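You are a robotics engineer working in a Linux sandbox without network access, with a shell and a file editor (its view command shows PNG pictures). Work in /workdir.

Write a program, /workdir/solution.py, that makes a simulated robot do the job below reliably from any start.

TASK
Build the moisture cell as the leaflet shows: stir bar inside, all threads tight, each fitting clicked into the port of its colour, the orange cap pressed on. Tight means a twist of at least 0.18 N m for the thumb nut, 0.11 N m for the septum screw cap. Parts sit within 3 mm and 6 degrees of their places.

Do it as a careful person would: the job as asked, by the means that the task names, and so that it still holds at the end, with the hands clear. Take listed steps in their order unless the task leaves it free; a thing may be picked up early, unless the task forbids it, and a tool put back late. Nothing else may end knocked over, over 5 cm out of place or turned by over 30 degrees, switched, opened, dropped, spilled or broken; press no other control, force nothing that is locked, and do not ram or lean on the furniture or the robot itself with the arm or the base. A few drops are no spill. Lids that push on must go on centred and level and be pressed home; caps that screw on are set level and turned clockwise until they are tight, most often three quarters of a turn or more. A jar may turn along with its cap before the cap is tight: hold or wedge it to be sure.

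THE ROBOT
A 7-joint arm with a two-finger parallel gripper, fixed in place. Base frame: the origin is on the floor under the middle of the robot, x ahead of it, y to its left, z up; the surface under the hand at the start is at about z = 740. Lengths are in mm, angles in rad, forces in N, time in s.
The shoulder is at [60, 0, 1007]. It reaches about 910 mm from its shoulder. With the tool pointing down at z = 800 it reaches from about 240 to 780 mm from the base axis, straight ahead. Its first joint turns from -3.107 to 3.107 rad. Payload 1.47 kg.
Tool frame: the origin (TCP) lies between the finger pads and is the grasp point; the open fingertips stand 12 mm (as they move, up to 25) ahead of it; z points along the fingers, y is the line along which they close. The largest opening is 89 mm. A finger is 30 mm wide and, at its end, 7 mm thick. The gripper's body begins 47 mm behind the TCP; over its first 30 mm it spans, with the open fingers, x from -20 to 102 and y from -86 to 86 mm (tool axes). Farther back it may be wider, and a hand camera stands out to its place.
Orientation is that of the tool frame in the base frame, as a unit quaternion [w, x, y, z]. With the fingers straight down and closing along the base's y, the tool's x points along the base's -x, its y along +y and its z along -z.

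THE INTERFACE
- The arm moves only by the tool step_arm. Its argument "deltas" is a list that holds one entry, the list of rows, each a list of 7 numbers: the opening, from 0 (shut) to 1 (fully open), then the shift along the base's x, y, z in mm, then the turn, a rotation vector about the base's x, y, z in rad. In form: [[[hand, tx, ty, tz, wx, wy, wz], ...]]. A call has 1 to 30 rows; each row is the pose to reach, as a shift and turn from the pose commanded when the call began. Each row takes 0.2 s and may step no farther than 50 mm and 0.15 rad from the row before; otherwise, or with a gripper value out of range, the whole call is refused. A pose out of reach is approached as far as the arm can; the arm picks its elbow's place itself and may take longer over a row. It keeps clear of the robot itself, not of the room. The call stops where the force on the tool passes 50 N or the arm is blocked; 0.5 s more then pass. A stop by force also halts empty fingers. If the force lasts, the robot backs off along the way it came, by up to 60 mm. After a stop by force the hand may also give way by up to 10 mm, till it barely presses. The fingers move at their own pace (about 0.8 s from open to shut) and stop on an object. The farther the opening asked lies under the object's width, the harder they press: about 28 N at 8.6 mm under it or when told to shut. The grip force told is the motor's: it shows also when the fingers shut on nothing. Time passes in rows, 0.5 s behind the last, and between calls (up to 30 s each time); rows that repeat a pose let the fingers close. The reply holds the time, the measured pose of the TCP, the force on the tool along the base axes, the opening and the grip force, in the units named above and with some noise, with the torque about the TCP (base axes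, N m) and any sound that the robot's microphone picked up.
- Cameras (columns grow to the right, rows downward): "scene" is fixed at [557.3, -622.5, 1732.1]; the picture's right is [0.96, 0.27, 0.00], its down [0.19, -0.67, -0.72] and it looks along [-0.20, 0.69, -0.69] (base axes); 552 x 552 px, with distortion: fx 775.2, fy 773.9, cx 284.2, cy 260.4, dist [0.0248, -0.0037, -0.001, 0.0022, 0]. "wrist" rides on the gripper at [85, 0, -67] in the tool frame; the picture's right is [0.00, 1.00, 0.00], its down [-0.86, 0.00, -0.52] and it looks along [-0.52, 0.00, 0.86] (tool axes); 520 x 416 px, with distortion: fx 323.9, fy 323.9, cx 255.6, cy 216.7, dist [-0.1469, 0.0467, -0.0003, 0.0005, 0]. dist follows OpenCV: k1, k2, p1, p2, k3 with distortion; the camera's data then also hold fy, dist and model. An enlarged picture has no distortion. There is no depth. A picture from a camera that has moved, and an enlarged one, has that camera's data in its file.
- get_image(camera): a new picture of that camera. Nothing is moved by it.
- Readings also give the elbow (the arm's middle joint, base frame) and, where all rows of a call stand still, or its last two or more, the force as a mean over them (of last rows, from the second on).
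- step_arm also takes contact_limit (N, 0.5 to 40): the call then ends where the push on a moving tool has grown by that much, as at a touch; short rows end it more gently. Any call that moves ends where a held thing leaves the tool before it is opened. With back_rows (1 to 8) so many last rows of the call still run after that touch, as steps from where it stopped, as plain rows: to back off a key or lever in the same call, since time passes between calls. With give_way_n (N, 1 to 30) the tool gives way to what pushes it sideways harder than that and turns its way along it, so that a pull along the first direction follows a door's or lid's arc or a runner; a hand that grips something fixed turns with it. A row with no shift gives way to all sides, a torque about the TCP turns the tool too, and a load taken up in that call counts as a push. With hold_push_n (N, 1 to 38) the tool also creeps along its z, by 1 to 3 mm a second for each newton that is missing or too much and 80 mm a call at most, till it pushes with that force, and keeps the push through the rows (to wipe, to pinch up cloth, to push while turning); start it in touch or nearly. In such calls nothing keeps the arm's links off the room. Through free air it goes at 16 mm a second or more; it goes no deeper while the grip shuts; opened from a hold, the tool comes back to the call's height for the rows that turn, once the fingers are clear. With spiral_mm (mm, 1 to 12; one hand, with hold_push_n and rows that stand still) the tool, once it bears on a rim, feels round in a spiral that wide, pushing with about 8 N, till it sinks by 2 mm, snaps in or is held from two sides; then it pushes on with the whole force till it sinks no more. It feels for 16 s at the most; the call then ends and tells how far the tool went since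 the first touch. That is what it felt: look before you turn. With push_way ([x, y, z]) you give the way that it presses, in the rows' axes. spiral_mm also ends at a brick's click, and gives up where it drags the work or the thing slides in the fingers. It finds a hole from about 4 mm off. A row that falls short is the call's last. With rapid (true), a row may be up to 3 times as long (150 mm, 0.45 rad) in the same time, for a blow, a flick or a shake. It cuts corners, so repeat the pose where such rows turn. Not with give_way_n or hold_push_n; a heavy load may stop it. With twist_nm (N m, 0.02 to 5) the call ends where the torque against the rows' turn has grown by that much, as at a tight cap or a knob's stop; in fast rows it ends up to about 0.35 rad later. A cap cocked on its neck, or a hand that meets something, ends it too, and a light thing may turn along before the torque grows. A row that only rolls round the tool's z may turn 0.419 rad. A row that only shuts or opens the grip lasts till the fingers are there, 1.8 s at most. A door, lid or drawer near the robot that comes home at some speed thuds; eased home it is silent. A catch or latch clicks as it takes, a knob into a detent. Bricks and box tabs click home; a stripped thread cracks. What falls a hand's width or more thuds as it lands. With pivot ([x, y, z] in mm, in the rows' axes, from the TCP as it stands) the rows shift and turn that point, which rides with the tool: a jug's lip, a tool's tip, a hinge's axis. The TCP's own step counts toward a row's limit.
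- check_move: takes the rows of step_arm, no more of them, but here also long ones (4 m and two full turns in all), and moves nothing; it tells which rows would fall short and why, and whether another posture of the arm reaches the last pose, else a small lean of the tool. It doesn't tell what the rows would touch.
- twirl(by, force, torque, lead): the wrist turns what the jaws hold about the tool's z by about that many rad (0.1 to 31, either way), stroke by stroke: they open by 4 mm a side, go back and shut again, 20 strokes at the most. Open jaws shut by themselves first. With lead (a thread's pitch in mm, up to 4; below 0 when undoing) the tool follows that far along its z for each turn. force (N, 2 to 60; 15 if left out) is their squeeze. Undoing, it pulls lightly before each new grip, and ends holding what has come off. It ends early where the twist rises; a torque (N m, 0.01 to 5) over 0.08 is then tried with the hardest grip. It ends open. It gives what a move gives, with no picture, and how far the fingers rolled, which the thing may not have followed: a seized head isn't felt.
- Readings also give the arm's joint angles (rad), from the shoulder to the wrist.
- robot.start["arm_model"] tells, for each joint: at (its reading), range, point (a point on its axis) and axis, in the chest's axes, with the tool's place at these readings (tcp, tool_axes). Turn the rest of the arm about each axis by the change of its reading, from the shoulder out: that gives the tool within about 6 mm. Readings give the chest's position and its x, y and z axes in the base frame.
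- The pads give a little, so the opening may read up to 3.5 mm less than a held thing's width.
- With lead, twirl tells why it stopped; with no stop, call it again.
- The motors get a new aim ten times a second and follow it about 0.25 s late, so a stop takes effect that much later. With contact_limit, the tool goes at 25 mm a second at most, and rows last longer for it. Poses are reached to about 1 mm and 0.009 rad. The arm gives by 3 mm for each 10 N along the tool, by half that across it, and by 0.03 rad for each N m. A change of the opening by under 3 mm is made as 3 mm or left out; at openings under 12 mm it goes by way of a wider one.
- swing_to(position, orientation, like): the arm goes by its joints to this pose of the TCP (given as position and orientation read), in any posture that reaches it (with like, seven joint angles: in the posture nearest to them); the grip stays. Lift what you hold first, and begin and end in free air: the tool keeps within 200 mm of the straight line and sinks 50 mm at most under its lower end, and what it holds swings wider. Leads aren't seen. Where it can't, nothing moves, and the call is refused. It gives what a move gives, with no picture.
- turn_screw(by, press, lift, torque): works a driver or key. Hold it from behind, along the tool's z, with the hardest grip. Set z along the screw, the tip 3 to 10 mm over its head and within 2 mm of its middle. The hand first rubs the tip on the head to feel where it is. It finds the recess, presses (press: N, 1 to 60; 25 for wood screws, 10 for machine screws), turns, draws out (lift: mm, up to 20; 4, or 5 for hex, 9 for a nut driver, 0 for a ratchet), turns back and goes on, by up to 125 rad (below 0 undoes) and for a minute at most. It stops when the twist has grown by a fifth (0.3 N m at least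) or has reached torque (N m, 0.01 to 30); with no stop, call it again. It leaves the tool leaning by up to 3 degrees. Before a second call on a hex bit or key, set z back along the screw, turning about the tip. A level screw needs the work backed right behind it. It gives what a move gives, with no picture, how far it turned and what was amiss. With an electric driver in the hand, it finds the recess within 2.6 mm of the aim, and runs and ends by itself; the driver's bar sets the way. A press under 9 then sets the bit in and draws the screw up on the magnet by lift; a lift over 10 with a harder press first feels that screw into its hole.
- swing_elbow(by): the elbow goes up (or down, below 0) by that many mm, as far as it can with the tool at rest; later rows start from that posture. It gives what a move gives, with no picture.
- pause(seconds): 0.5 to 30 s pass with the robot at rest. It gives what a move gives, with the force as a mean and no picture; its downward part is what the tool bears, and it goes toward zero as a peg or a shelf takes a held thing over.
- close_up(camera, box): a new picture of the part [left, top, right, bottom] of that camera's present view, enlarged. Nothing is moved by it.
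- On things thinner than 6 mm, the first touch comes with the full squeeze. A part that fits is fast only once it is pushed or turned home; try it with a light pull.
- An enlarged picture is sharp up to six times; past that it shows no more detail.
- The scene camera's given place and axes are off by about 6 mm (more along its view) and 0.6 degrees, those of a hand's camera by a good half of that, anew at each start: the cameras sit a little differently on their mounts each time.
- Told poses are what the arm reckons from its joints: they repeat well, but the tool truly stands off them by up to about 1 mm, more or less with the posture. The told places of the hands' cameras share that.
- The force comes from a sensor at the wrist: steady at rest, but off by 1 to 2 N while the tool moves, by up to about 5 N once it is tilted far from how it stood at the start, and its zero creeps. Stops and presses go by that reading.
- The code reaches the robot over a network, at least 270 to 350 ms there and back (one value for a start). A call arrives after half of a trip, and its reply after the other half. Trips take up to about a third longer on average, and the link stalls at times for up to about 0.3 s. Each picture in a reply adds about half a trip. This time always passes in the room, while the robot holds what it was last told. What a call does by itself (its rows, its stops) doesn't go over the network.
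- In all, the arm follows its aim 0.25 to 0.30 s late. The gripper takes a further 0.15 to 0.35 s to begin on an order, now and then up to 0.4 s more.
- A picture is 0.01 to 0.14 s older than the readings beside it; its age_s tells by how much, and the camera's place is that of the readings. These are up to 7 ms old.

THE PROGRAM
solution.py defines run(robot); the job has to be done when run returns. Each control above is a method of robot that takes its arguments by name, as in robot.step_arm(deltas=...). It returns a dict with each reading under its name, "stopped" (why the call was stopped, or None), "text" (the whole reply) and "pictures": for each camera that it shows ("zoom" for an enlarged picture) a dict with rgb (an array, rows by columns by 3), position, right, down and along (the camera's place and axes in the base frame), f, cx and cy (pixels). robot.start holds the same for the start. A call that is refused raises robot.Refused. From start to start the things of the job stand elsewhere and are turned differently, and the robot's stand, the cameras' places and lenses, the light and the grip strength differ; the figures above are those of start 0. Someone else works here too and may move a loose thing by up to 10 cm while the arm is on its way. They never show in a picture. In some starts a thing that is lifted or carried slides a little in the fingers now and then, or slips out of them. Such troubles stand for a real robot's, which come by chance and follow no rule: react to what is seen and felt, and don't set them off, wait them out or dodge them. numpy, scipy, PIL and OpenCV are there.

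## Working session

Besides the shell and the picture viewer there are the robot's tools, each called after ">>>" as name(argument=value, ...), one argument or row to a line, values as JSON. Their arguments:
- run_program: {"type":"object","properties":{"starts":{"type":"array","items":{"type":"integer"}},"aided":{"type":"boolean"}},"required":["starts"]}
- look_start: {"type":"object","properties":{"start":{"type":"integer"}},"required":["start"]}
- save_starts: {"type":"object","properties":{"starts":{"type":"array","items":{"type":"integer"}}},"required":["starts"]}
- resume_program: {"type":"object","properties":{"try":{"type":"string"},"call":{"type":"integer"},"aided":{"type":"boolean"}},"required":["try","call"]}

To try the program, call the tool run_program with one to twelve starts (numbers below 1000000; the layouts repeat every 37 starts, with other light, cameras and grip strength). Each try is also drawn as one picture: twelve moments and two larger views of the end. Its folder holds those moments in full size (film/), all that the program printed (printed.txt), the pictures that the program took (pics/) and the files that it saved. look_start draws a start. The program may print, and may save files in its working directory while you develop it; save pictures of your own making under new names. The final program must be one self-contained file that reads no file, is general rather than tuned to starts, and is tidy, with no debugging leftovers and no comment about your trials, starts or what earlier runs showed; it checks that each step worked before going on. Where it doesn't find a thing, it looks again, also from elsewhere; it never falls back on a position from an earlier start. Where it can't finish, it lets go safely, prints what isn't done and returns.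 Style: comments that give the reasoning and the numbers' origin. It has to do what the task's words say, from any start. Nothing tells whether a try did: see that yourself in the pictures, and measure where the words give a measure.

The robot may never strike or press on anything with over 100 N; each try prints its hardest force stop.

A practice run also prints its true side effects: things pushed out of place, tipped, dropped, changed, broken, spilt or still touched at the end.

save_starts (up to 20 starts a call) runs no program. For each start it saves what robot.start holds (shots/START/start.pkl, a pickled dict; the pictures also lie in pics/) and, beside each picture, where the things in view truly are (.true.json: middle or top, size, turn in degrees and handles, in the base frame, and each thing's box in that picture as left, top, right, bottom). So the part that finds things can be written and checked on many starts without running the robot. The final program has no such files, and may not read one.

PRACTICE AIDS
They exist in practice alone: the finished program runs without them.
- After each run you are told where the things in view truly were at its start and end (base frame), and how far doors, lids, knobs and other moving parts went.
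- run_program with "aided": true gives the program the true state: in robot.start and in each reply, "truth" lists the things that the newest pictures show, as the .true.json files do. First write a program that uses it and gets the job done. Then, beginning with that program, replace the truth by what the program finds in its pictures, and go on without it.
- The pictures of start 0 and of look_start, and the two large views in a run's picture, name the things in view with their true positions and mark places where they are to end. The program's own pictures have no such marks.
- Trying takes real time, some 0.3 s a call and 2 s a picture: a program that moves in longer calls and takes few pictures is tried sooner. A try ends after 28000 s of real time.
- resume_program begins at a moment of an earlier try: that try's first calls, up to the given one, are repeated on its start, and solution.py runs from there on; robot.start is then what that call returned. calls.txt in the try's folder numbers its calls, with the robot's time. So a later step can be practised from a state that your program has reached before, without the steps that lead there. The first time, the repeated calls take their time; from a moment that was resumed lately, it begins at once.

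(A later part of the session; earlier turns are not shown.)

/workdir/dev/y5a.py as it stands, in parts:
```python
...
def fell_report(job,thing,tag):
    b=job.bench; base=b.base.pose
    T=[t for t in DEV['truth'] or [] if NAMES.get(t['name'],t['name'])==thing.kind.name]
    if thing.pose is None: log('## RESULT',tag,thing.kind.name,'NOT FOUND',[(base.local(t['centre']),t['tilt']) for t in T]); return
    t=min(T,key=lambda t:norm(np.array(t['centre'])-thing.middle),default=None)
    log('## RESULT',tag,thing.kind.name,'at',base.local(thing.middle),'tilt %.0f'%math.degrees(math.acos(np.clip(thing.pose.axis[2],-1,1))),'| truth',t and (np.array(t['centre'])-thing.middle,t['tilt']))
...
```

>>> run_program(
  starts=[37,39,40,41,44,47,18,19,42,43,45,46],
  aided=true,
)

```text
start 37: the program ran to its end; ended at 1059 s after 547 calls; force stops 0; side effects: none; picture: runs/020_start37/film.png
truly, at the start (base frame, mm): glass cell middle [275.0, 526.0, 776.0], turned 127.0 degrees; cell stir bar middle [179.0, 551.0, 744.0], turned -128.0 degrees; seal ring middle [132.0, 706.0, 746.0], turned -159.0 degrees; cell lid middle [218.0, 284.0, 754.0], turned -63.0 degrees; septum middle [116.0, 377.0, 748.0], turned -105.0 degrees; sieve cartridge middle [505.0, 352.0, 769.0], turned -48.0 degrees; thumb nut middle [340.0, 176.0, 748.0], turned 20.0 degrees; thumb nut middle [244.0, 425.0, 748.0], turned -157.0 degrees; septum screw cap middle [36.0, 594.0, 750.0], turned 139.0 degrees; platinum electrode middle [589.0, 323.0, 798.0], turned -58.0 degrees; dosing tip middle [642.0, 238.0, 795.0], turned -58.0 degrees; drain tube middle [615.0, 280.0, 795.0], turned -58.0 degrees; port stopper middle [358.0, 251.0, 748.0], turned -73.0 degrees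; drying tube middle [493.0, -2.0, 750.0], turned 42.0 degrees; drying tube cap middle [419.0, 204.0, 753.0], turned 132.0 degrees; septum stand middle [129.0, 497.0, 747.0], turned -45.0 degrees
truly, at the end (base frame, mm): glass cell middle [275.0, 526.0, 776.0], turned 127.0 degrees; cell stir bar middle [179.0, 551.0, 744.0], turned -128.0 degrees; seal ring middle [132.0, 589.0, 749.0], turned -163.0 degrees; cell lid middle [218.0, 284.0, 754.0], turned -62.0 degrees; septum middle [116.0, 377.0, 748.0], turned -105.0 degrees; sieve cartridge middle [545.0, 420.0, 748.0], turned 59.0 degrees; thumb nut middle [340.0, 176.0, 748.0], turned 20.0 degrees; thumb nut middle [309.0, 303.0, 748.0], turned -50.0 degrees; septum screw cap middle [36.0, 594.0, 750.0], turned 139.0 degrees; platinum electrode middle [589.0, 322.0, 798.0], turned -58.0 degrees; dosing tip middle [642.0, 238.0, 795.0], turned -58.0 degrees; drain tube middle [568.0, 67.0, 748.0], turned -53.0 degrees; port stopper middle [361.0, 252.0, 748.0], turned 17.0 degrees; drying tube middle [493.0, -2.0, 750.0], turned 42.0 degrees; drying tube cap middle [419.0, 204.0, 753.0], turned 132.0 degrees; sieve stand middle [384.0, 115.0, 753.0], turned -45.0 degrees
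Trying again: the fingers can not get at the thumb nut.
Trying again: the fingers can not get at the thumb nut.
The moisture cell is built.

start 39: the program ran to its end; ended at 746 s after 359 calls; force stops 0; side effects: none; picture: runs/020_start39/film.png
truly, at the start (base frame, mm): glass cell middle [227.0, 564.0, 776.0], turned 73.0 degrees; cell stir bar middle [132.0, 373.0, 744.0], turned -100.0 degrees; seal ring middle [187.0, 745.0, 746.0], turned -147.0 degrees; cell lid middle [270.0, 247.0, 754.0], turned -118.0 degrees; septum middle [185.0, 438.0, 748.0], turned -62.0 degrees; sieve cartridge middle [479.0, 342.0, 769.0], turned 176.0 degrees; thumb nut middle [103.0, 343.0, 748.0], turned -139.0 degrees; thumb nut middle [64.0, 648.0, 748.0], turned -77.0 degrees; septum screw cap middle [-11.0, 471.0, 750.0], turned -2.0 degrees; platinum electrode middle [599.0, 256.0, 798.0], turned -26.0 degrees; dosing tip middle [689.0, 212.0, 795.0], turned -26.0 degrees; drain tube middle [644.0, 234.0, 795.0], turned -26.0 degrees; port stopper middle [539.0, 333.0, 748.0], turned -7.0 degrees; drying tube middle [428.0, 218.0, 750.0], turned 31.0 degrees; drying tube cap middle [614.0, 94.0, 753.0], turned -107.0 degrees; moisture cell leaflet middle [475.0, 610.0, 873.0], turned -43.0 degrees
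truly, at the end (base frame, mm): glass cell middle [159.0, 539.0, 784.0], turned 52.0 degrees; cell stir bar middle [132.0, 373.0, 744.0], turned -100.0 degrees; cell lid middle [270.0, 247.0, 754.0], turned -118.0 degrees; septum middle [185.0, 438.0, 748.0], turned -62.0 degrees; thumb nut middle [103.0, 343.0, 748.0], turned -139.0 degrees; septum screw cap middle [-11.0, 471.0, 750.0], turned -2.0 degrees; platinum electrode middle [540.0, 18.0, 748.0], turned -103.0 degrees; dosing tip middle [689.0, 212.0, 795.0], turned -26.0 degrees; drain tube middle [644.0, 233.0, 795.0], turned -25.0 degrees; drying tube middle [410.0, 237.0, 751.0], turned 41.0 degrees; drying tube cap middle [474.0, 103.0, 754.0], turned 67.0 degrees; stopper stand middle [517.0, 171.0, 754.0], turned -49.0 degrees; sieve stand middle [384.0, 115.0, 753.0], turned -45.0 degrees; electrode holder stand middle [644.0, 234.0, 772.0], turned -26.0 degrees
Trying again: the fingers met something on their way to the glass cell.
Trying again: swing_to was refused: it found no way there; nothing moved.
The moisture cell is built.

start 40: the program ran to its end; ended at 1944 s after 892 calls; force stops 0; side effects: none; picture: runs/020_start40/film.png
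truly, at the start (base frame, mm): glass cell middle [367.0, 584.0, 776.0], turned 74.0 degrees; cell stir bar middle [117.0, 608.0, 744.0], turned -8.0 degrees; seal ring middle [295.0, 695.0, 746.0], turned -58.0 degrees; cell lid middle [348.0, 309.0, 754.0], turned -37.0 degrees; septum middle [136.0, 535.0, 748.0], turned 105.0 degrees; sieve cartridge middle [607.0, 84.0, 769.0], turned -128.0 degrees; thumb nut middle [230.0, 418.0, 748.0], turned 23.0 degrees; thumb nut middle [180.0, 780.0, 748.0], turned -96.0 degrees; septum screw cap middle [108.0, 460.0, 750.0], turned -111.0 degrees; platinum electrode middle [644.0, 334.0, 798.0], turned -55.0 degrees; dosing tip middle [701.0, 251.0, 795.0], turned -55.0 degrees; drain tube middle [673.0, 293.0, 795.0], turned -55.0 degrees; port stopper middle [445.0, 198.0, 748.0], turned 146.0 degrees; drying tube middle [506.0, 247.0, 750.0], turned 16.0 degrees; drying tube cap middle [743.0, 131.0, 753.0], turned 14.0 degrees; septum stand middle [235.0, 532.0, 747.0], turned -45.0 degrees
truly, at the end (base frame, mm): glass cell middle [318.0, 703.0, 776.0], turned -39.0 degrees; cell stir bar middle [117.0, 608.0, 744.0], turned -8.0 degrees; seal ring middle [233.0, 582.0, 755.0], turned -53.0 degrees; cell lid middle [348.0, 309.0, 754.0], turned -37.0 degrees; septum middle [136.0, 535.0, 748.0], turned 105.0 degrees; sieve cartridge middle [607.0, 84.0, 769.0], turned -128.0 degrees; thumb nut middle [230.0, 418.0, 748.0], turned 23.0 degrees; thumb nut middle [180.0, 780.0, 748.0], turned -96.0 degrees; septum screw cap middle [108.0, 460.0, 750.0], turned -111.0 degrees; platinum electrode middle [644.0, 334.0, 798.0], turned -55.0 degrees; dosing tip middle [701.0, 251.0, 795.0], turned -55.0 degrees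; drain tube middle [673.0, 293.0, 795.0], turned -55.0 degrees; port stopper middle [445.0, 198.0, 748.0], turned 146.0 degrees; drying tube middle [506.0, 247.0, 750.0], turned 16.0 degrees; drying tube cap middle [743.0, 131.0, 753.0], turned 14.0 degrees; stopper stand middle [621.0, 168.0, 754.0], turned -45.0 degrees
Trying again: the glass cell could not be taken.
Trying again: the glass cell could not be taken.
The moisture cell is built.

start 41: the program ran to its end; ended at 883 s after 433 calls; force stops 0; side effects: none; picture: runs/020_start41/film.png
truly, at the start (base frame, mm): glass cell middle [390.0, 544.0, 776.0], turned 160.0 degrees; cell stir bar middle [373.0, 423.0, 744.0], turned 40.0 degrees; seal ring middle [155.0, 633.0, 746.0], turned 76.0 degrees; cell lid middle [384.0, 209.0, 754.0], turned 111.0 degrees; septum middle [172.0, 413.0, 748.0], turned -64.0 degrees; sieve cartridge middle [698.0, -23.0, 769.0], turned -7.0 degrees; thumb nut middle [209.0, 354.0, 748.0], turned -41.0 degrees; thumb nut middle [-1.0, 482.0, 748.0], turned -49.0 degrees; septum screw cap middle [269.0, 368.0, 750.0], turned -61.0 degrees; platinum electrode middle [673.0, 202.0, 798.0], turned -27.0 degrees; dosing tip middle [762.0, 156.0, 795.0], turned -27.0 degrees; drain tube middle [718.0, 179.0, 795.0], turned -27.0 degrees; port stopper middle [715.0, 40.0, 748.0], turned -118.0 degrees; drying tube middle [658.0, 300.0, 750.0], turned 173.0 degrees; drying tube cap middle [573.0, 0.0, 753.0], turned 46.0 degrees; sieve stand middle [490.0, 80.0, 753.0], turned -45.0 degrees
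truly, at the end (base frame, mm): glass cell middle [388.0, 651.0, 779.0], turned 141.0 degrees; cell stir bar middle [373.0, 423.0, 744.0], turned 40.0 degrees; seal ring middle [155.0, 633.0, 746.0], turned 76.0 degrees; cell lid middle [384.0, 209.0, 754.0], turned 111.0 degrees; septum middle [172.0, 413.0, 748.0], turned -64.0 degrees; sieve cartridge middle [698.0, -23.0, 769.0], turned -7.0 degrees; thumb nut middle [209.0, 354.0, 748.0], turned -41.0 degrees; thumb nut middle [-1.0, 482.0, 748.0], turned -49.0 degrees; septum screw cap middle [269.0, 368.0, 750.0], turned -61.0 degrees; platinum electrode middle [673.0, 202.0, 798.0], turned -27.0 degrees; dosing tip middle [762.0, 156.0, 795.0], turned -27.0 degrees; drain tube middle [718.0, 179.0, 795.0], turned -27.0 degrees; port stopper middle [715.0, 40.0, 748.0], turned -118.0 degrees; drying tube middle [658.0, 300.0, 750.0], turned 173.0 degrees; drying tube cap middle [638.0, -22.0, 753.0], turned 100.0 degrees; septum stand middle [235.0, 462.0, 747.0], turned -45.0 degrees
Trying again: the glass cell could not be taken.
Trying again: the glass cell was not found.
The moisture cell is built.

start 44: the program ran to its end; ended at 1040 s after 488 calls; force stops 0; side effects: none; picture: runs/020_start44/film.png
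truly, at the start (base frame, mm): glass cell middle [421.0, 471.0, 776.0], turned 151.0 degrees; cell stir bar middle [242.0, 313.0, 744.0], turned 57.0 degrees; seal ring middle [163.0, 581.0, 746.0], turned 139.0 degrees; cell lid middle [331.0, 275.0, 754.0], turned 51.0 degrees; septum middle [338.0, 672.0, 748.0], turned 155.0 degrees; sieve cartridge middle [759.0, 18.0, 769.0], turned 132.0 degrees; thumb nut middle [200.0, 362.0, 748.0], turned -136.0 degrees; thumb nut middle [351.0, 619.0, 748.0], turned 121.0 degrees; septum screw cap middle [458.0, 229.0, 750.0], turned 110.0 degrees; platinum electrode middle [694.0, 172.0, 798.0], turned -45.0 degrees; dosing tip middle [764.0, 101.0, 795.0], turned -45.0 degrees; drain tube middle [729.0, 137.0, 795.0], turned -45.0 degrees; port stopper middle [583.0, 125.0, 748.0], turned -66.0 degrees; drying tube middle [830.0, 177.0, 750.0], turned 104.0 degrees; drying tube cap middle [477.0, 138.0, 753.0], turned 131.0 degrees; septum stand middle [271.0, 426.0, 747.0], turned -45.0 degrees
truly, at the end (base frame, mm): glass cell middle [367.0, 328.0, 788.0], turned 143.0 degrees; cell stir bar middle [242.0, 313.0, 744.0], turned 57.0 degrees; seal ring middle [163.0, 581.0, 746.0], turned 139.0 degrees; cell lid middle [331.0, 275.0, 754.0], turned 51.0 degrees; septum middle [338.0, 672.0, 748.0], turned 155.0 degrees; sieve cartridge middle [759.0, 18.0, 769.0], turned 132.0 degrees; thumb nut middle [351.0, 619.0, 748.0], turned 121.0 degrees; septum screw cap middle [458.0, 229.0, 750.0], turned 110.0 degrees; platinum electrode middle [694.0, 172.0, 798.0], turned -45.0 degrees; dosing tip middle [764.0, 101.0, 795.0], turned -45.0 degrees; drain tube middle [729.0, 137.0, 795.0], turned -45.0 degrees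; port stopper middle [583.0, 125.0, 748.0], turned -66.0 degrees; drying tube middle [830.0, 177.0, 750.0], turned 104.0 degrees; drying tube cap middle [477.0, 138.0, 753.0], turned 131.0 degrees; stopper stand middle [656.0, 84.0, 754.0], turned -50.0 degrees; electrode holder stand middle [729.0, 137.0, 772.0], turned -45.0 degrees
Trying again: the glass cell could not be taken.
Trying again: the glass cell could not be taken.
The moisture cell is built.

start 47: the program ran to its end; ended at 728 s after 287 calls; force stops 0; side effects: none; picture: runs/020_start47/film.png
truly, at the start (base frame, mm): glass cell middle [400.0, 443.0, 776.0], turned 44.0 degrees; cell stir bar middle [107.0, 481.0, 744.0], turned 88.0 degrees; seal ring middle [337.0, 583.0, 746.0], turned -37.0 degrees; cell lid middle [379.0, 179.0, 754.0], turned -50.0 degrees; septum middle [341.0, 374.0, 748.0], turned 150.0 degrees; sieve cartridge middle [739.0, -95.0, 769.0], turned -118.0 degrees; thumb nut middle [148.0, 353.0, 748.0], turned -100.0 degrees; thumb nut middle [209.0, 317.0, 748.0], turned 111.0 degrees; septum screw cap middle [10.0, 457.0, 750.0], turned -172.0 degrees; platinum electrode middle [686.0, 109.0, 798.0], turned -53.0 degrees; dosing tip middle [747.0, 29.0, 795.0], turned -53.0 degrees; drain tube middle [717.0, 69.0, 795.0], turned -53.0 degrees; port stopper middle [637.0, -71.0, 748.0], turned -16.0 degrees; drying tube middle [656.0, 242.0, 750.0], turned 78.0 degrees; drying tube cap middle [589.0, 190.0, 753.0], turned -122.0 degrees; sieve stand middle [490.0, 9.0, 753.0], turned -45.0 degrees
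truly, at the end (base frame, mm): glass cell middle [400.0, 443.0, 776.0], turned 44.0 degrees; cell stir bar middle [107.0, 481.0, 744.0], turned 88.0 degrees; seal ring middle [344.0, 555.0, 746.0], turned -34.0 degrees; cell lid middle [379.0, 179.0, 754.0], turned -50.0 degrees; septum middle [341.0, 374.0, 748.0], turned 150.0 degrees; sieve cartridge middle [739.0, -95.0, 769.0], turned -118.0 degrees; thumb nut middle [148.0, 353.0, 748.0], turned -100.0 degrees; thumb nut middle [209.0, 317.0, 748.0], turned 111.0 degrees; septum screw cap middle [10.0, 457.0, 750.0], turned -172.0 degrees; platinum electrode middle [654.0, 97.0, 753.0], turned -76.0 degrees; dosing tip middle [150.0, 612.0, 748.0], turned 171.0 degrees; drain tube middle [686.0, -205.0, 748.0], turned 70.0 degrees; port stopper middle [637.0, -71.0, 748.0], turned -16.0 degrees; drying tube middle [656.0, 242.0, 750.0], turned 78.0 degrees; drying tube cap middle [589.0, 190.0, 753.0], turned -122.0 degrees; septum stand middle [235.0, 391.0, 747.0], turned -45.0 degrees
Trying again: the fingers can not get at the electrode.
Trying again: the fingers can not get at the electrode.
The moisture cell is built.

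start 18: the program ran to its end; ended at 712 s after 366 calls; force stops 0; side effects: none; picture: runs/020_start18/film.png
truly, at the start (base frame, mm): glass cell middle [515.0, 130.0, 776.0], turned 61.0 degrees; cell stir bar middle [532.0, 279.0, 744.0], turned 177.0 degrees; seal ring middle [363.0, 282.0, 746.0], turned -96.0 degrees; cell lid middle [308.0, -110.0, 754.0], turned 114.0 degrees; septum middle [383.0, 12.0, 748.0], turned 27.0 degrees; sieve cartridge middle [286.0, -257.0, 748.0], turned -7.0 degrees; thumb nut middle [594.0, -26.0, 748.0], turned 89.0 degrees; thumb nut middle [563.0, 38.0, 748.0], turned -124.0 degrees; septum screw cap middle [613.0, 151.0, 750.0], turned 22.0 degrees; platinum electrode middle [490.0, -319.0, 798.0], turned -86.0 degrees; dosing tip middle [497.0, -419.0, 795.0], turned -86.0 degrees; drain tube middle [494.0, -369.0, 795.0], turned -86.0 degrees; port stopper middle [580.0, -453.0, 748.0], turned 173.0 degrees; drying tube middle [563.0, -287.0, 750.0], turned -75.0 degrees; drying tube cap middle [424.0, -550.0, 753.0], turned 62.0 degrees; moisture cell leaflet middle [765.0, -114.0, 873.0], turned -98.0 degrees
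truly, at the end (base frame, mm): glass cell middle [449.0, 103.0, 779.0], turned -138.0 degrees; cell stir bar middle [532.0, 279.0, 744.0], turned 177.0 degrees; seal ring middle [362.0, 291.0, 746.0], turned -95.0 degrees; cell lid middle [308.0, -110.0, 754.0], turned 114.0 degrees; septum middle [383.0, 12.0, 748.0], turned 27.0 degrees; sieve cartridge middle [286.0, -257.0, 748.0], turned -7.0 degrees; thumb nut middle [594.0, -26.0, 748.0], turned 89.0 degrees; thumb nut middle [563.0, 38.0, 748.0], turned -124.0 degrees; septum screw cap middle [613.0, 151.0, 750.0], turned 22.0 degrees; platinum electrode middle [491.0, -318.0, 798.0], turned -86.0 degrees; dosing tip middle [476.0, -433.0, 753.0], turned -81.0 degrees; drain tube middle [347.0, -516.0, 748.0], turned 91.0 degrees; port stopper middle [434.0, -560.0, 748.0], turned 30.0 degrees; drying tube middle [571.0, -359.0, 751.0], turned -156.0 degrees; drying tube cap middle [444.0, -467.0, 756.0], turned -154.0 degrees; stopper stand middle [408.0, -420.0, 754.0], turned -90.0 degrees
The moisture cell is built.

start 19: the program ran to its end; ended at 1037 s after 543 calls; force stops 0; side effects: none; picture: runs/020_start19/film.png
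truly, at the start (base frame, mm): glass cell middle [353.0, 487.0, 776.0], turned -41.0 degrees; cell stir bar middle [292.0, 536.0, 744.0], turned -104.0 degrees; seal ring middle [201.0, 621.0, 746.0], turned 9.0 degrees; cell lid middle [369.0, 231.0, 754.0], turned 66.0 degrees; septum middle [516.0, 437.0, 748.0], turned -5.0 degrees; sieve cartridge middle [635.0, 412.0, 769.0], turned 9.0 degrees; thumb nut middle [501.0, 532.0, 748.0], turned 75.0 degrees; thumb nut middle [287.0, 337.0, 748.0], turned -133.0 degrees; septum screw cap middle [139.0, 528.0, 750.0], turned 169.0 degrees; platinum electrode middle [667.0, 289.0, 798.0], turned -57.0 degrees; dosing tip middle [721.0, 205.0, 795.0], turned -57.0 degrees; drain tube middle [694.0, 247.0, 795.0], turned -57.0 degrees; port stopper middle [761.0, 48.0, 748.0], turned -145.0 degrees; drying tube middle [619.0, 199.0, 750.0], turned -130.0 degrees; drying tube cap middle [689.0, -2.0, 753.0], turned 102.0 degrees; sieve stand middle [490.0, 80.0, 753.0], turned -45.0 degrees
truly, at the end (base frame, mm): glass cell middle [353.0, 487.0, 776.0], turned -41.0 degrees; cell stir bar middle [292.0, 536.0, 744.0], turned -104.0 degrees; seal ring middle [201.0, 621.0, 746.0], turned 9.0 degrees; cell lid middle [369.0, 231.0, 754.0], turned 66.0 degrees; septum middle [516.0, 437.0, 748.0], turned -5.0 degrees; sieve cartridge middle [666.0, 114.0, 748.0], turned -115.0 degrees; thumb nut middle [501.0, 532.0, 748.0], turned 75.0 degrees; thumb nut middle [309.0, 388.0, 748.0], turned 124.0 degrees; septum screw cap middle [139.0, 528.0, 750.0], turned 169.0 degrees; platinum electrode middle [667.0, 289.0, 798.0], turned -57.0 degrees; dosing tip middle [721.0, 205.0, 795.0], turned -57.0 degrees; drain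 tube middle [694.0, 247.0, 795.0], turned -57.0 degrees; port stopper middle [813.0, 207.0, 748.0], turned 131.0 degrees; drying tube middle [595.0, 170.0, 751.0], turned 50.0 degrees; septum stand middle [235.0, 462.0, 747.0], turned -45.0 degrees; moisture cell leaflet middle [617.0, 623.0, 873.0], turned -47.0 degrees
Trying again: the fingers can not get at the thumb nut.
Trying again: the fingers can not get at the thumb nut.
The moisture cell is built.

start 42: the program ran to its end; ended at 790 s after 410 calls; force stops 0; side effects: kf tip on the floor; picture: runs/020_start42/film.png
truly, at the start (base frame, mm): glass cell middle [526.0, 477.0, 776.0], turned 135.0 degrees; cell stir bar middle [400.0, 569.0, 744.0], turned 21.0 degrees; seal ring middle [159.0, 643.0, 746.0], turned -149.0 degrees; cell lid middle [364.0, 254.0, 754.0], turned -52.0 degrees; septum middle [264.0, 322.0, 748.0], turned 161.0 degrees; sieve cartridge middle [517.0, 242.0, 748.0], turned -42.0 degrees; thumb nut middle [363.0, 450.0, 748.0], turned -126.0 degrees; thumb nut middle [287.0, 674.0, 748.0], turned -103.0 degrees; septum screw cap middle [89.0, 576.0, 750.0], turned 104.0 degrees; platinum electrode middle [647.0, 205.0, 798.0], turned -53.0 degrees; dosing tip middle [706.0, 125.0, 795.0], turned -53.0 degrees; drain tube middle [677.0, 165.0, 795.0], turned -53.0 degrees; port stopper middle [731.0, 225.0, 748.0], turned 165.0 degrees; drying tube middle [602.0, -43.0, 750.0], turned 44.0 degrees; drying tube cap middle [576.0, 26.0, 753.0], turned -88.0 degrees; septum stand middle [235.0, 462.0, 747.0], turned -45.0 degrees
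truly, at the end (base frame, mm): glass cell middle [700.0, 192.0, 779.0], turned -35.0 degrees; cell stir bar middle [202.0, 570.0, 744.0], turned 74.0 degrees; seal ring middle [214.0, 563.0, 749.0], turned -148.0 degrees; cell lid middle [364.0, 254.0, 754.0], turned -52.0 degrees; septum middle [264.0, 322.0, 748.0], turned 161.0 degrees; thumb nut middle [363.0, 450.0, 748.0], turned -126.0 degrees; thumb nut middle [287.0, 674.0, 748.0], turned -103.0 degrees; septum screw cap middle [89.0, 576.0, 750.0], turned 104.0 degrees; drain tube middle [664.0, 152.0, 795.0], turned -50.0 degrees; port stopper middle [616.0, 1.0, 748.0], turned -124.0 degrees; drying tube middle [602.0, -43.0, 750.0], turned 44.0 degrees; drying tube cap middle [577.0, 25.0, 753.0], turned -88.0 degrees; stopper stand middle [621.0, 98.0, 754.0], turned -45.0 degrees; electrode holder stand middle [663.0, 151.0, 772.0], turned -50.0 degrees; sieve stand middle [490.0, 80.0, 753.0], turned -45.0 degrees
Trying again: the fingers can not get at the glass cell.
Trying again: the fingers can not get at the glass cell.
The moisture cell is built.

start 43: the program ran to its end; ended at 1253 s after 702 calls; force stops 0; side effects: none; picture: runs/020_start43/film.png
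truly, at the start (base frame, mm): glass cell middle [380.0, 608.0, 776.0], turned 32.0 degrees; cell stir bar middle [166.0, 687.0, 744.0], turned -110.0 degrees; seal ring middle [62.0, 629.0, 746.0], turned 151.0 degrees; cell lid middle [308.0, 383.0, 754.0], turned -64.0 degrees; septum middle [234.0, 783.0, 748.0], turned 146.0 degrees; sieve cartridge middle [587.0, 106.0, 769.0], turned -149.0 degrees; thumb nut middle [323.0, 721.0, 748.0], turned -18.0 degrees; thumb nut middle [248.0, 717.0, 748.0], turned -163.0 degrees; septum screw cap middle [311.0, 537.0, 750.0], turned 103.0 degrees; platinum electrode middle [609.0, 297.0, 798.0], turned -41.0 degrees; dosing tip middle [684.0, 231.0, 795.0], turned -41.0 degrees; drain tube middle [647.0, 264.0, 795.0], turned -41.0 degrees; port stopper middle [658.0, 372.0, 748.0], turned 108.0 degrees; drying tube middle [379.0, 281.0, 750.0], turned 44.0 degrees; drying tube cap middle [425.0, 280.0, 753.0], turned 9.0 degrees; septum stand middle [200.0, 568.0, 747.0], turned -45.0 degrees
truly, at the end (base frame, mm): glass cell middle [380.0, 608.0, 776.0], turned 32.0 degrees; cell stir bar middle [166.0, 687.0, 744.0], turned -110.0 degrees; seal ring middle [62.0, 629.0, 746.0], turned 151.0 degrees; cell lid middle [346.0, 372.0, 754.0], turned -41.0 degrees; septum middle [351.0, 841.0, 748.0], turned 66.0 degrees; sieve cartridge middle [587.0, 106.0, 769.0], turned -149.0 degrees; thumb nut middle [323.0, 721.0, 748.0], turned -18.0 degrees; thumb nut middle [248.0, 717.0, 748.0], turned -162.0 degrees; septum screw cap middle [311.0, 537.0, 750.0], turned 103.0 degrees; platinum electrode middle [609.0, 297.0, 798.0], turned -41.0 degrees; dosing tip middle [684.0, 231.0, 795.0], turned -41.0 degrees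; drain tube middle [647.0, 264.0, 795.0], turned -41.0 degrees; port stopper middle [582.0, 424.0, 748.0], turned -95.0 degrees; drying tube middle [386.0, 270.0, 751.0], turned -40.0 degrees; drying tube cap middle [428.0, 278.0, 753.0], turned 9.0 degrees; septum stand middle [200.0, 568.0, 747.0], turned -45.0 degrees
Trying again: the septum could not be taken.
Trying again: the fingers did not close on the septum.
The moisture cell is built.

start 45: the program ran to its end; ended at 833 s after 441 calls; force stops 0; side effects: none; picture: runs/020_start45/film.png
truly, at the start (base frame, mm): glass cell middle [381.0, 589.0, 776.0], turned 103.0 degrees; cell stir bar middle [158.0, 586.0, 744.0], turned -151.0 degrees; seal ring middle [276.0, 721.0, 746.0], turned -21.0 degrees; cell lid middle [337.0, 264.0, 754.0], turned -13.0 degrees; septum middle [129.0, 559.0, 748.0], turned 125.0 degrees; sieve cartridge middle [256.0, 368.0, 769.0], turned 57.0 degrees; thumb nut middle [139.0, 453.0, 748.0], turned 29.0 degrees; thumb nut middle [109.0, 661.0, 748.0], turned -141.0 degrees; septum screw cap middle [287.0, 440.0, 750.0], turned -147.0 degrees; platinum electrode middle [654.0, 201.0, 798.0], turned -54.0 degrees; dosing tip middle [713.0, 121.0, 795.0], turned -54.0 degrees; drain tube middle [683.0, 161.0, 795.0], turned -54.0 degrees; port stopper middle [628.0, 348.0, 748.0], turned -64.0 degrees; drying tube middle [753.0, 263.0, 750.0], turned -22.0 degrees; drying tube cap middle [557.0, 467.0, 753.0], turned 87.0 degrees; septum stand middle [200.0, 497.0, 747.0], turned -45.0 degrees
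truly, at the end (base frame, mm): glass cell middle [400.0, 508.0, 791.0], turned -120.0 degrees; cell stir bar middle [158.0, 586.0, 744.0], turned -151.0 degrees; seal ring middle [286.0, 678.0, 746.0], turned -14.0 degrees; cell lid middle [417.0, 211.0, 767.0], turned -21.0 degrees; sieve cartridge middle [163.0, 470.0, 748.0], turned -139.0 degrees; thumb nut middle [139.0, 453.0, 748.0], turned 29.0 degrees; thumb nut middle [108.0, 663.0, 748.0], turned -142.0 degrees; septum screw cap middle [287.0, 440.0, 750.0], turned -147.0 degrees; platinum electrode middle [654.0, 201.0, 798.0], turned -54.0 degrees; dosing tip middle [713.0, 121.0, 795.0], turned -54.0 degrees; drain tube middle [683.0, 161.0, 795.0], turned -54.0 degrees; port stopper middle [628.0, 348.0, 748.0], turned -64.0 degrees; drying tube middle [753.0, 263.0, 750.0], turned -22.0 degrees; drying tube cap middle [557.0, 467.0, 753.0], turned 87.0 degrees; electrode holder stand middle [683.0, 161.0, 772.0], turned -54.0 degrees; stopper stand middle [585.0, 133.0, 754.0], turned -45.0 degrees
Trying again: the fingers met something on their way to the glass cell.
Trying again: the fingers met something on their way to the glass cell.
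The moisture cell is built.

start 46: the program ran to its end; ended at 852 s after 381 calls; force stops 0; side effects: kf septum on the floor; picture: runs/020_start46/film.png
truly, at the start (base frame, mm): glass cell middle [370.0, 560.0, 776.0], turned 98.0 degrees; cell stir bar middle [152.0, 573.0, 744.0], turned 20.0 degrees; seal ring middle [226.0, 691.0, 746.0], turned 17.0 degrees; cell lid middle [348.0, 353.0, 754.0], turned -57.0 degrees; septum middle [237.0, 329.0, 748.0], turned -90.0 degrees; sieve cartridge middle [459.0, 254.0, 769.0], turned -134.0 degrees; thumb nut middle [70.0, 586.0, 748.0], turned -171.0 degrees; thumb nut middle [149.0, 505.0, 748.0], turned 96.0 degrees; septum screw cap middle [213.0, 406.0, 750.0], turned 21.0 degrees; platinum electrode middle [670.0, 331.0, 798.0], turned -63.0 degrees; dosing tip middle [716.0, 242.0, 795.0], turned -63.0 degrees; drain tube middle [693.0, 286.0, 795.0], turned -63.0 degrees; port stopper middle [366.0, 212.0, 748.0], turned -151.0 degrees; drying tube middle [605.0, 329.0, 750.0], turned -3.0 degrees; drying tube cap middle [565.0, 76.0, 753.0], turned -149.0 degrees; septum stand middle [235.0, 532.0, 747.0], turned -45.0 degrees
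truly, at the end (base frame, mm): 
Trying again: the fingers can not get at the septum screw cap.
Trying again: the fingers can not get at the septum screw cap.
The moisture cell is built.
```

```bash
cd /workdir; for d in runs/020_*; do echo "== $d"; grep "## RESULT\|GAVE UP\|TROUBLE\|## no travel" $d/log.txt | sed 's/## RESULT//; s/array(//g; s/  */ /g' | cut -c1-150; done
```

```text
== runs/020_start18
 52 orange cap at [371.31 -15.23 14.51] tilt 91 | truth ([-0.51, -0.3 , -1.09]), 90)
 75 orange cap at [320.86 -32.44 15.74] tilt 15 | truth ([-0.26, 0.26, -1.32]), 165)
 102 glass cell at [-295.24 -91.35 49.66] tilt 0 | truth ([ 0.11, -0.8 , -0.24]), 0)
 125 glass cell at [-253.2 -29.81 38.72] tilt 66 | truth ([ 0.54, -0.8 , -0.3 ]), 66)
 192 dosing tip NOT FOUND [([284.62, -2.68, 12.42]), 90)]
## GAVE UP dosing tip the dosing tip was not found
 217 drying tube at [124.18 57.67 10. ] tilt 90 | truth ([-0.22, -0.49, 0.42]), 90)
 242 drying tube at [209.79 92.51 10. ] tilt 90 | truth ([-0.13, 0.09, 0.42]), 90)
 268 port stopper at [359.91 106.41 7.55] tilt 90 | truth ([-1.14, 0.2 , -0.13]), 90)
 293 port stopper at [411.17 -43.89 7.55] tilt 90 | truth ([-0.88, 0.58, -0.13]), 90)
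 341 drain tube at [ 473.45 -179.56 7.55] tilt 90 | truth ([-1.25, 0.96, -0.13]), 90)
 364 drain tube at [ 366.75 -130.72 7.55] tilt 90 | truth ([-1.02, 0.22, -0.13]), 90)
== runs/020_start19
 49 sieve cartridge at [38.41 25.13 43.04] tilt 90 | truth ([-1.22, -0.33, -0.13]), 90)
 94 sieve cartridge at [299.28 -46.75 7.5 ] tilt 90 | truth ([-1.01, -0.12, 0.41]), 90)
 117 port stopper at [345.32 -50.16 7.55] tilt 90 | truth ([-1.19, -0.17, 0.36]), 90)
 184 port stopper at [329.92 143.01 7.55] tilt 90 | truth ([-1.79, 0.26, 0.36]), 90)
 207 thumb nut at [-108.08 -149.43 7.5 ] tilt 180 | truth ([-1.22, -1.32, 0.41]), 180)
# TROUBLE the fingers can not get at the thumb nut
# TROUBLE the fingers can not get at the thumb nut
## GAVE UP thumb nut swing_to was refused: it found no way there; nothing moved
== runs/020_start37
 101 drain tube at [92.44 54. 7.55] tilt 90 | truth ([-0.11, 0.21, 1.51]), 90)
 164 drain tube at [354.82 -78.77 9.23] tilt 91 | truth ([-1.01, -0.46, -0.17]), 90)
 190 seal ring at [-321.52 -36.85 13.87] tilt 9 | truth ([ 0.05, -0.94, 0.19]), 9)
 212 seal ring at [-323.8 -18.26 9.09] tilt 3 | truth ([ 0.52, -0.72, 0.97]), 3)
 236 thumb nut at [-44.96 -86.88 7.5 ] tilt 180 | truth ([-33.35, 81.85, 143.56]), 7)
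# TROUBLE the fingers can not get at the thumb nut
# TROUBLE the fingers can not get at the thumb nut
## GAVE UP thumb nut the fingers can not get at the thumb nut
== runs/020_start39
## GAVE UP drying tube the hand stopped on its way up (stopped in row 2: the held thing left the tool; the commanded pose is now the measured one)
 60 glass cell at [-271.62 -32.64 44.49] tilt 167 | truth ([-0.03, 0.08, 0.03]), 168)
# TROUBLE the fingers met something on their way to the glass cell
# TROUBLE swing_to was refused: it found no way there; nothing moved
## GAVE UP glass cell the fingers met something on their way to the glass cell
 158 orange cap at [311.37 55.65 38.23] tilt 157 | truth ([ 1.95, 8.39, -21.71]), 159)
 229 orange cap at [ 262.52 -120.69 13. ] tilt 90 | truth ([0.08, 0.71, 1.52]), 90)
 257 electrode at [144.08 155.73 7.55] tilt 90 | truth ([0.67, 0.38, 0.97]), 90)
 354 electrode at [ 369.01 -133.69 7.55] tilt 90 | truth ([-0.11, 0.13, 0.97]), 90)
== runs/020_start40
 51 seal ring at [-309.95 28.21 5.5 ] tilt 0 | truth ([ 0.67, -0.01, -0.48]), 0)
 73 seal ring at [-297.06 -51.35 14.41] tilt 10 | truth ([-0.15, -0.68, -0.39]), 11)
 136 glass cell at [-322.93 95.04 38.72] tilt 66 | truth ([-0.45, -1.43, -3.7 ]), 180)
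# TROUBLE the glass cell could not be taken
# TROUBLE the glass cell could not be taken
## GAVE UP glass cell the glass cell could not be taken
== runs/020_start41
 50 orange cap at [ 288.56 -236.54 12. ] tilt 180 | truth ([ 0.52, 0.23, -0.12]), 180)
 99 orange cap at [ 366.91 -142.8 12. ] tilt 180 | truth ([-0.14, 0.18, 0.88]), 0)
 163 glass cell at [ 584.41 -187.47 58.13] tilt 60 | truth ([-372.61, 858.39, -19.24]), 66)
# TROUBLE the glass cell could not be taken
# TROUBLE the glass cell was not found
## GAVE UP glass cell the glass cell was not found
== runs/020_start42
 49 seal ring at [-416.27 12.85 5.5 ] tilt 0 | truth ([-1.25, -0.21, -0.6 ]), 0)
 71 seal ring at [-347.81 -27.71 8.38] tilt 3 | truth ([-0.14, -0.15, -0.48]), 3)
 145 glass cell at [617.28 -5.36 38.72] tilt 66 | truth ([-213.7 , 353.05, -0.82]), 66)
# TROUBLE the fingers can not get at the glass cell
# TROUBLE the fingers can not get at the glass cell
## GAVE UP glass cell the fingers can not get at the glass cell
 213 stir bar at [-327.05 134.9 3.5 ] tilt 90 | truth ([ 0.41, -2.72, -0.6 ]), 90)
 288 stir bar at [-103.83 0.96 3.5 ] tilt 90 | truth ([-205.23, 157.7 , -0.6 ]), 90)
 354 dosing tip NOT FOUND [([ 359.33, -369.47, -733.1 ]), 90)]
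## GAVE UP dosing tip the dosing tip was not found
 408 port stopper at [ 335.56 -140.14 12.86] tilt 100 | truth ([-2.99, -1.26, -5.96]), 90)
== runs/020_start43
## no travel a pose is out of reach
 49 port stopper at [121.5 93.35 7.55] tilt 90 | truth ([-0.01, -0.67, 0.29]), 90)
 74 port stopper at [111.23 82.87 7.55] tilt 90 | truth ([ 0.66, -0.54, 0.29]), 90)
 97 lid at [ -52.45 -116.99 13.5 ] tilt 0 | truth ([-0.26, -1.12, 0.34]), 0)
 161 lid NOT FOUND [([ -17.9 , -120.77, 13.84]), 0)]
## GAVE UP lid the lid was not found
 220 septum at [-330.87 160.74 8. ] tilt 0 | truth ([ 2.97, -1.38, -0.16]), 90)
# TROUBLE the septum could not be taken
# TROUBLE the fingers did not close on the septum
## GAVE UP septum the fingers can not get at the septum
== runs/020_start44
 73 glass cell at [-606.43 -67.34 43.6 ] tilt 92 | truth ([ 328.68, -355.24, 3.95]), 172)
# TROUBLE the glass cell could not be taken
# TROUBLE the glass cell could not be taken
## GAVE UP glass cell the glass cell could not be taken
== runs/020_start45
 49 glass cell at [-66.03 181.41 35.02] tilt 178 | truth ([1.48, 0.13, 0.72]), 180)
# TROUBLE the fingers met something on their way to the glass cell
# TROUBLE the fingers met something on their way to the glass cell
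 120 glass cell at [-126.38 64.33 50.02] tilt 154 | truth ([0.92, 0.33, 0.72]), 153)
 142 sieve cartridge at [-197.53 -139.95 7.5 ] tilt 90 | truth ([0.62, 1.6 , 0.24]), 90)
 164 sieve cartridge at [-266.47 -130.36 7.5 ] tilt 90 | truth ([0.63, 1.09, 0.24]), 90)
 185 lid at [ 17.95 -139.56 13.5 ] tilt 0 | truth ([0.88, 0.58, 0.24]), 0)
 208 lid at [ 94.83 -133.68 27.08] tilt 16 | truth ([ 1.32, -0.25, -0.34]), 16)
## no travel a pose is out of reach
 265 seal ring at [-344.69 128.06 5.5 ] tilt 0 | truth ([1.36, 0.97, 0.24]), 0)
 290 seal ring at [-326.78 103.48 5.5 ] tilt 0 | truth ([1.06, 1.02, 0.24]), 0)
 356 septum at [-464.88 68.34 7. ] tilt 90 | truth ([0.6 , 1.29, 0.74]), 90)
 439 septum NOT FOUND [([-140.43, -441.06, -686.26]), 180)]
## GAVE UP septum the septum was not found
== runs/020_start46
 50 septum screw cap at [-121.1 -206.54 9.75] tilt 180 | truth ([-34.87, 57.63, 47.5 ]), 1)
# TROUBLE the fingers can not get at the septum screw cap
# TROUBLE the fingers can not get at the septum screw cap
## GAVE UP septum screw cap the fingers can not get at the septum screw cap
== runs/020_start47
 101 electrode at [248.87 4.01 7.55] tilt 90 | truth ([-7.36, -1.67, 5.57]), 90)
# TROUBLE the fingers can not get at the electrode
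# TROUBLE the fingers can not get at the electrode
## GAVE UP electrode the fingers can not get at the electrode
 283 seal ring at [-299.82 106.95 5.5 ] tilt 0 | truth ([ 0.94, -0.38, 0.62]), 0)
```

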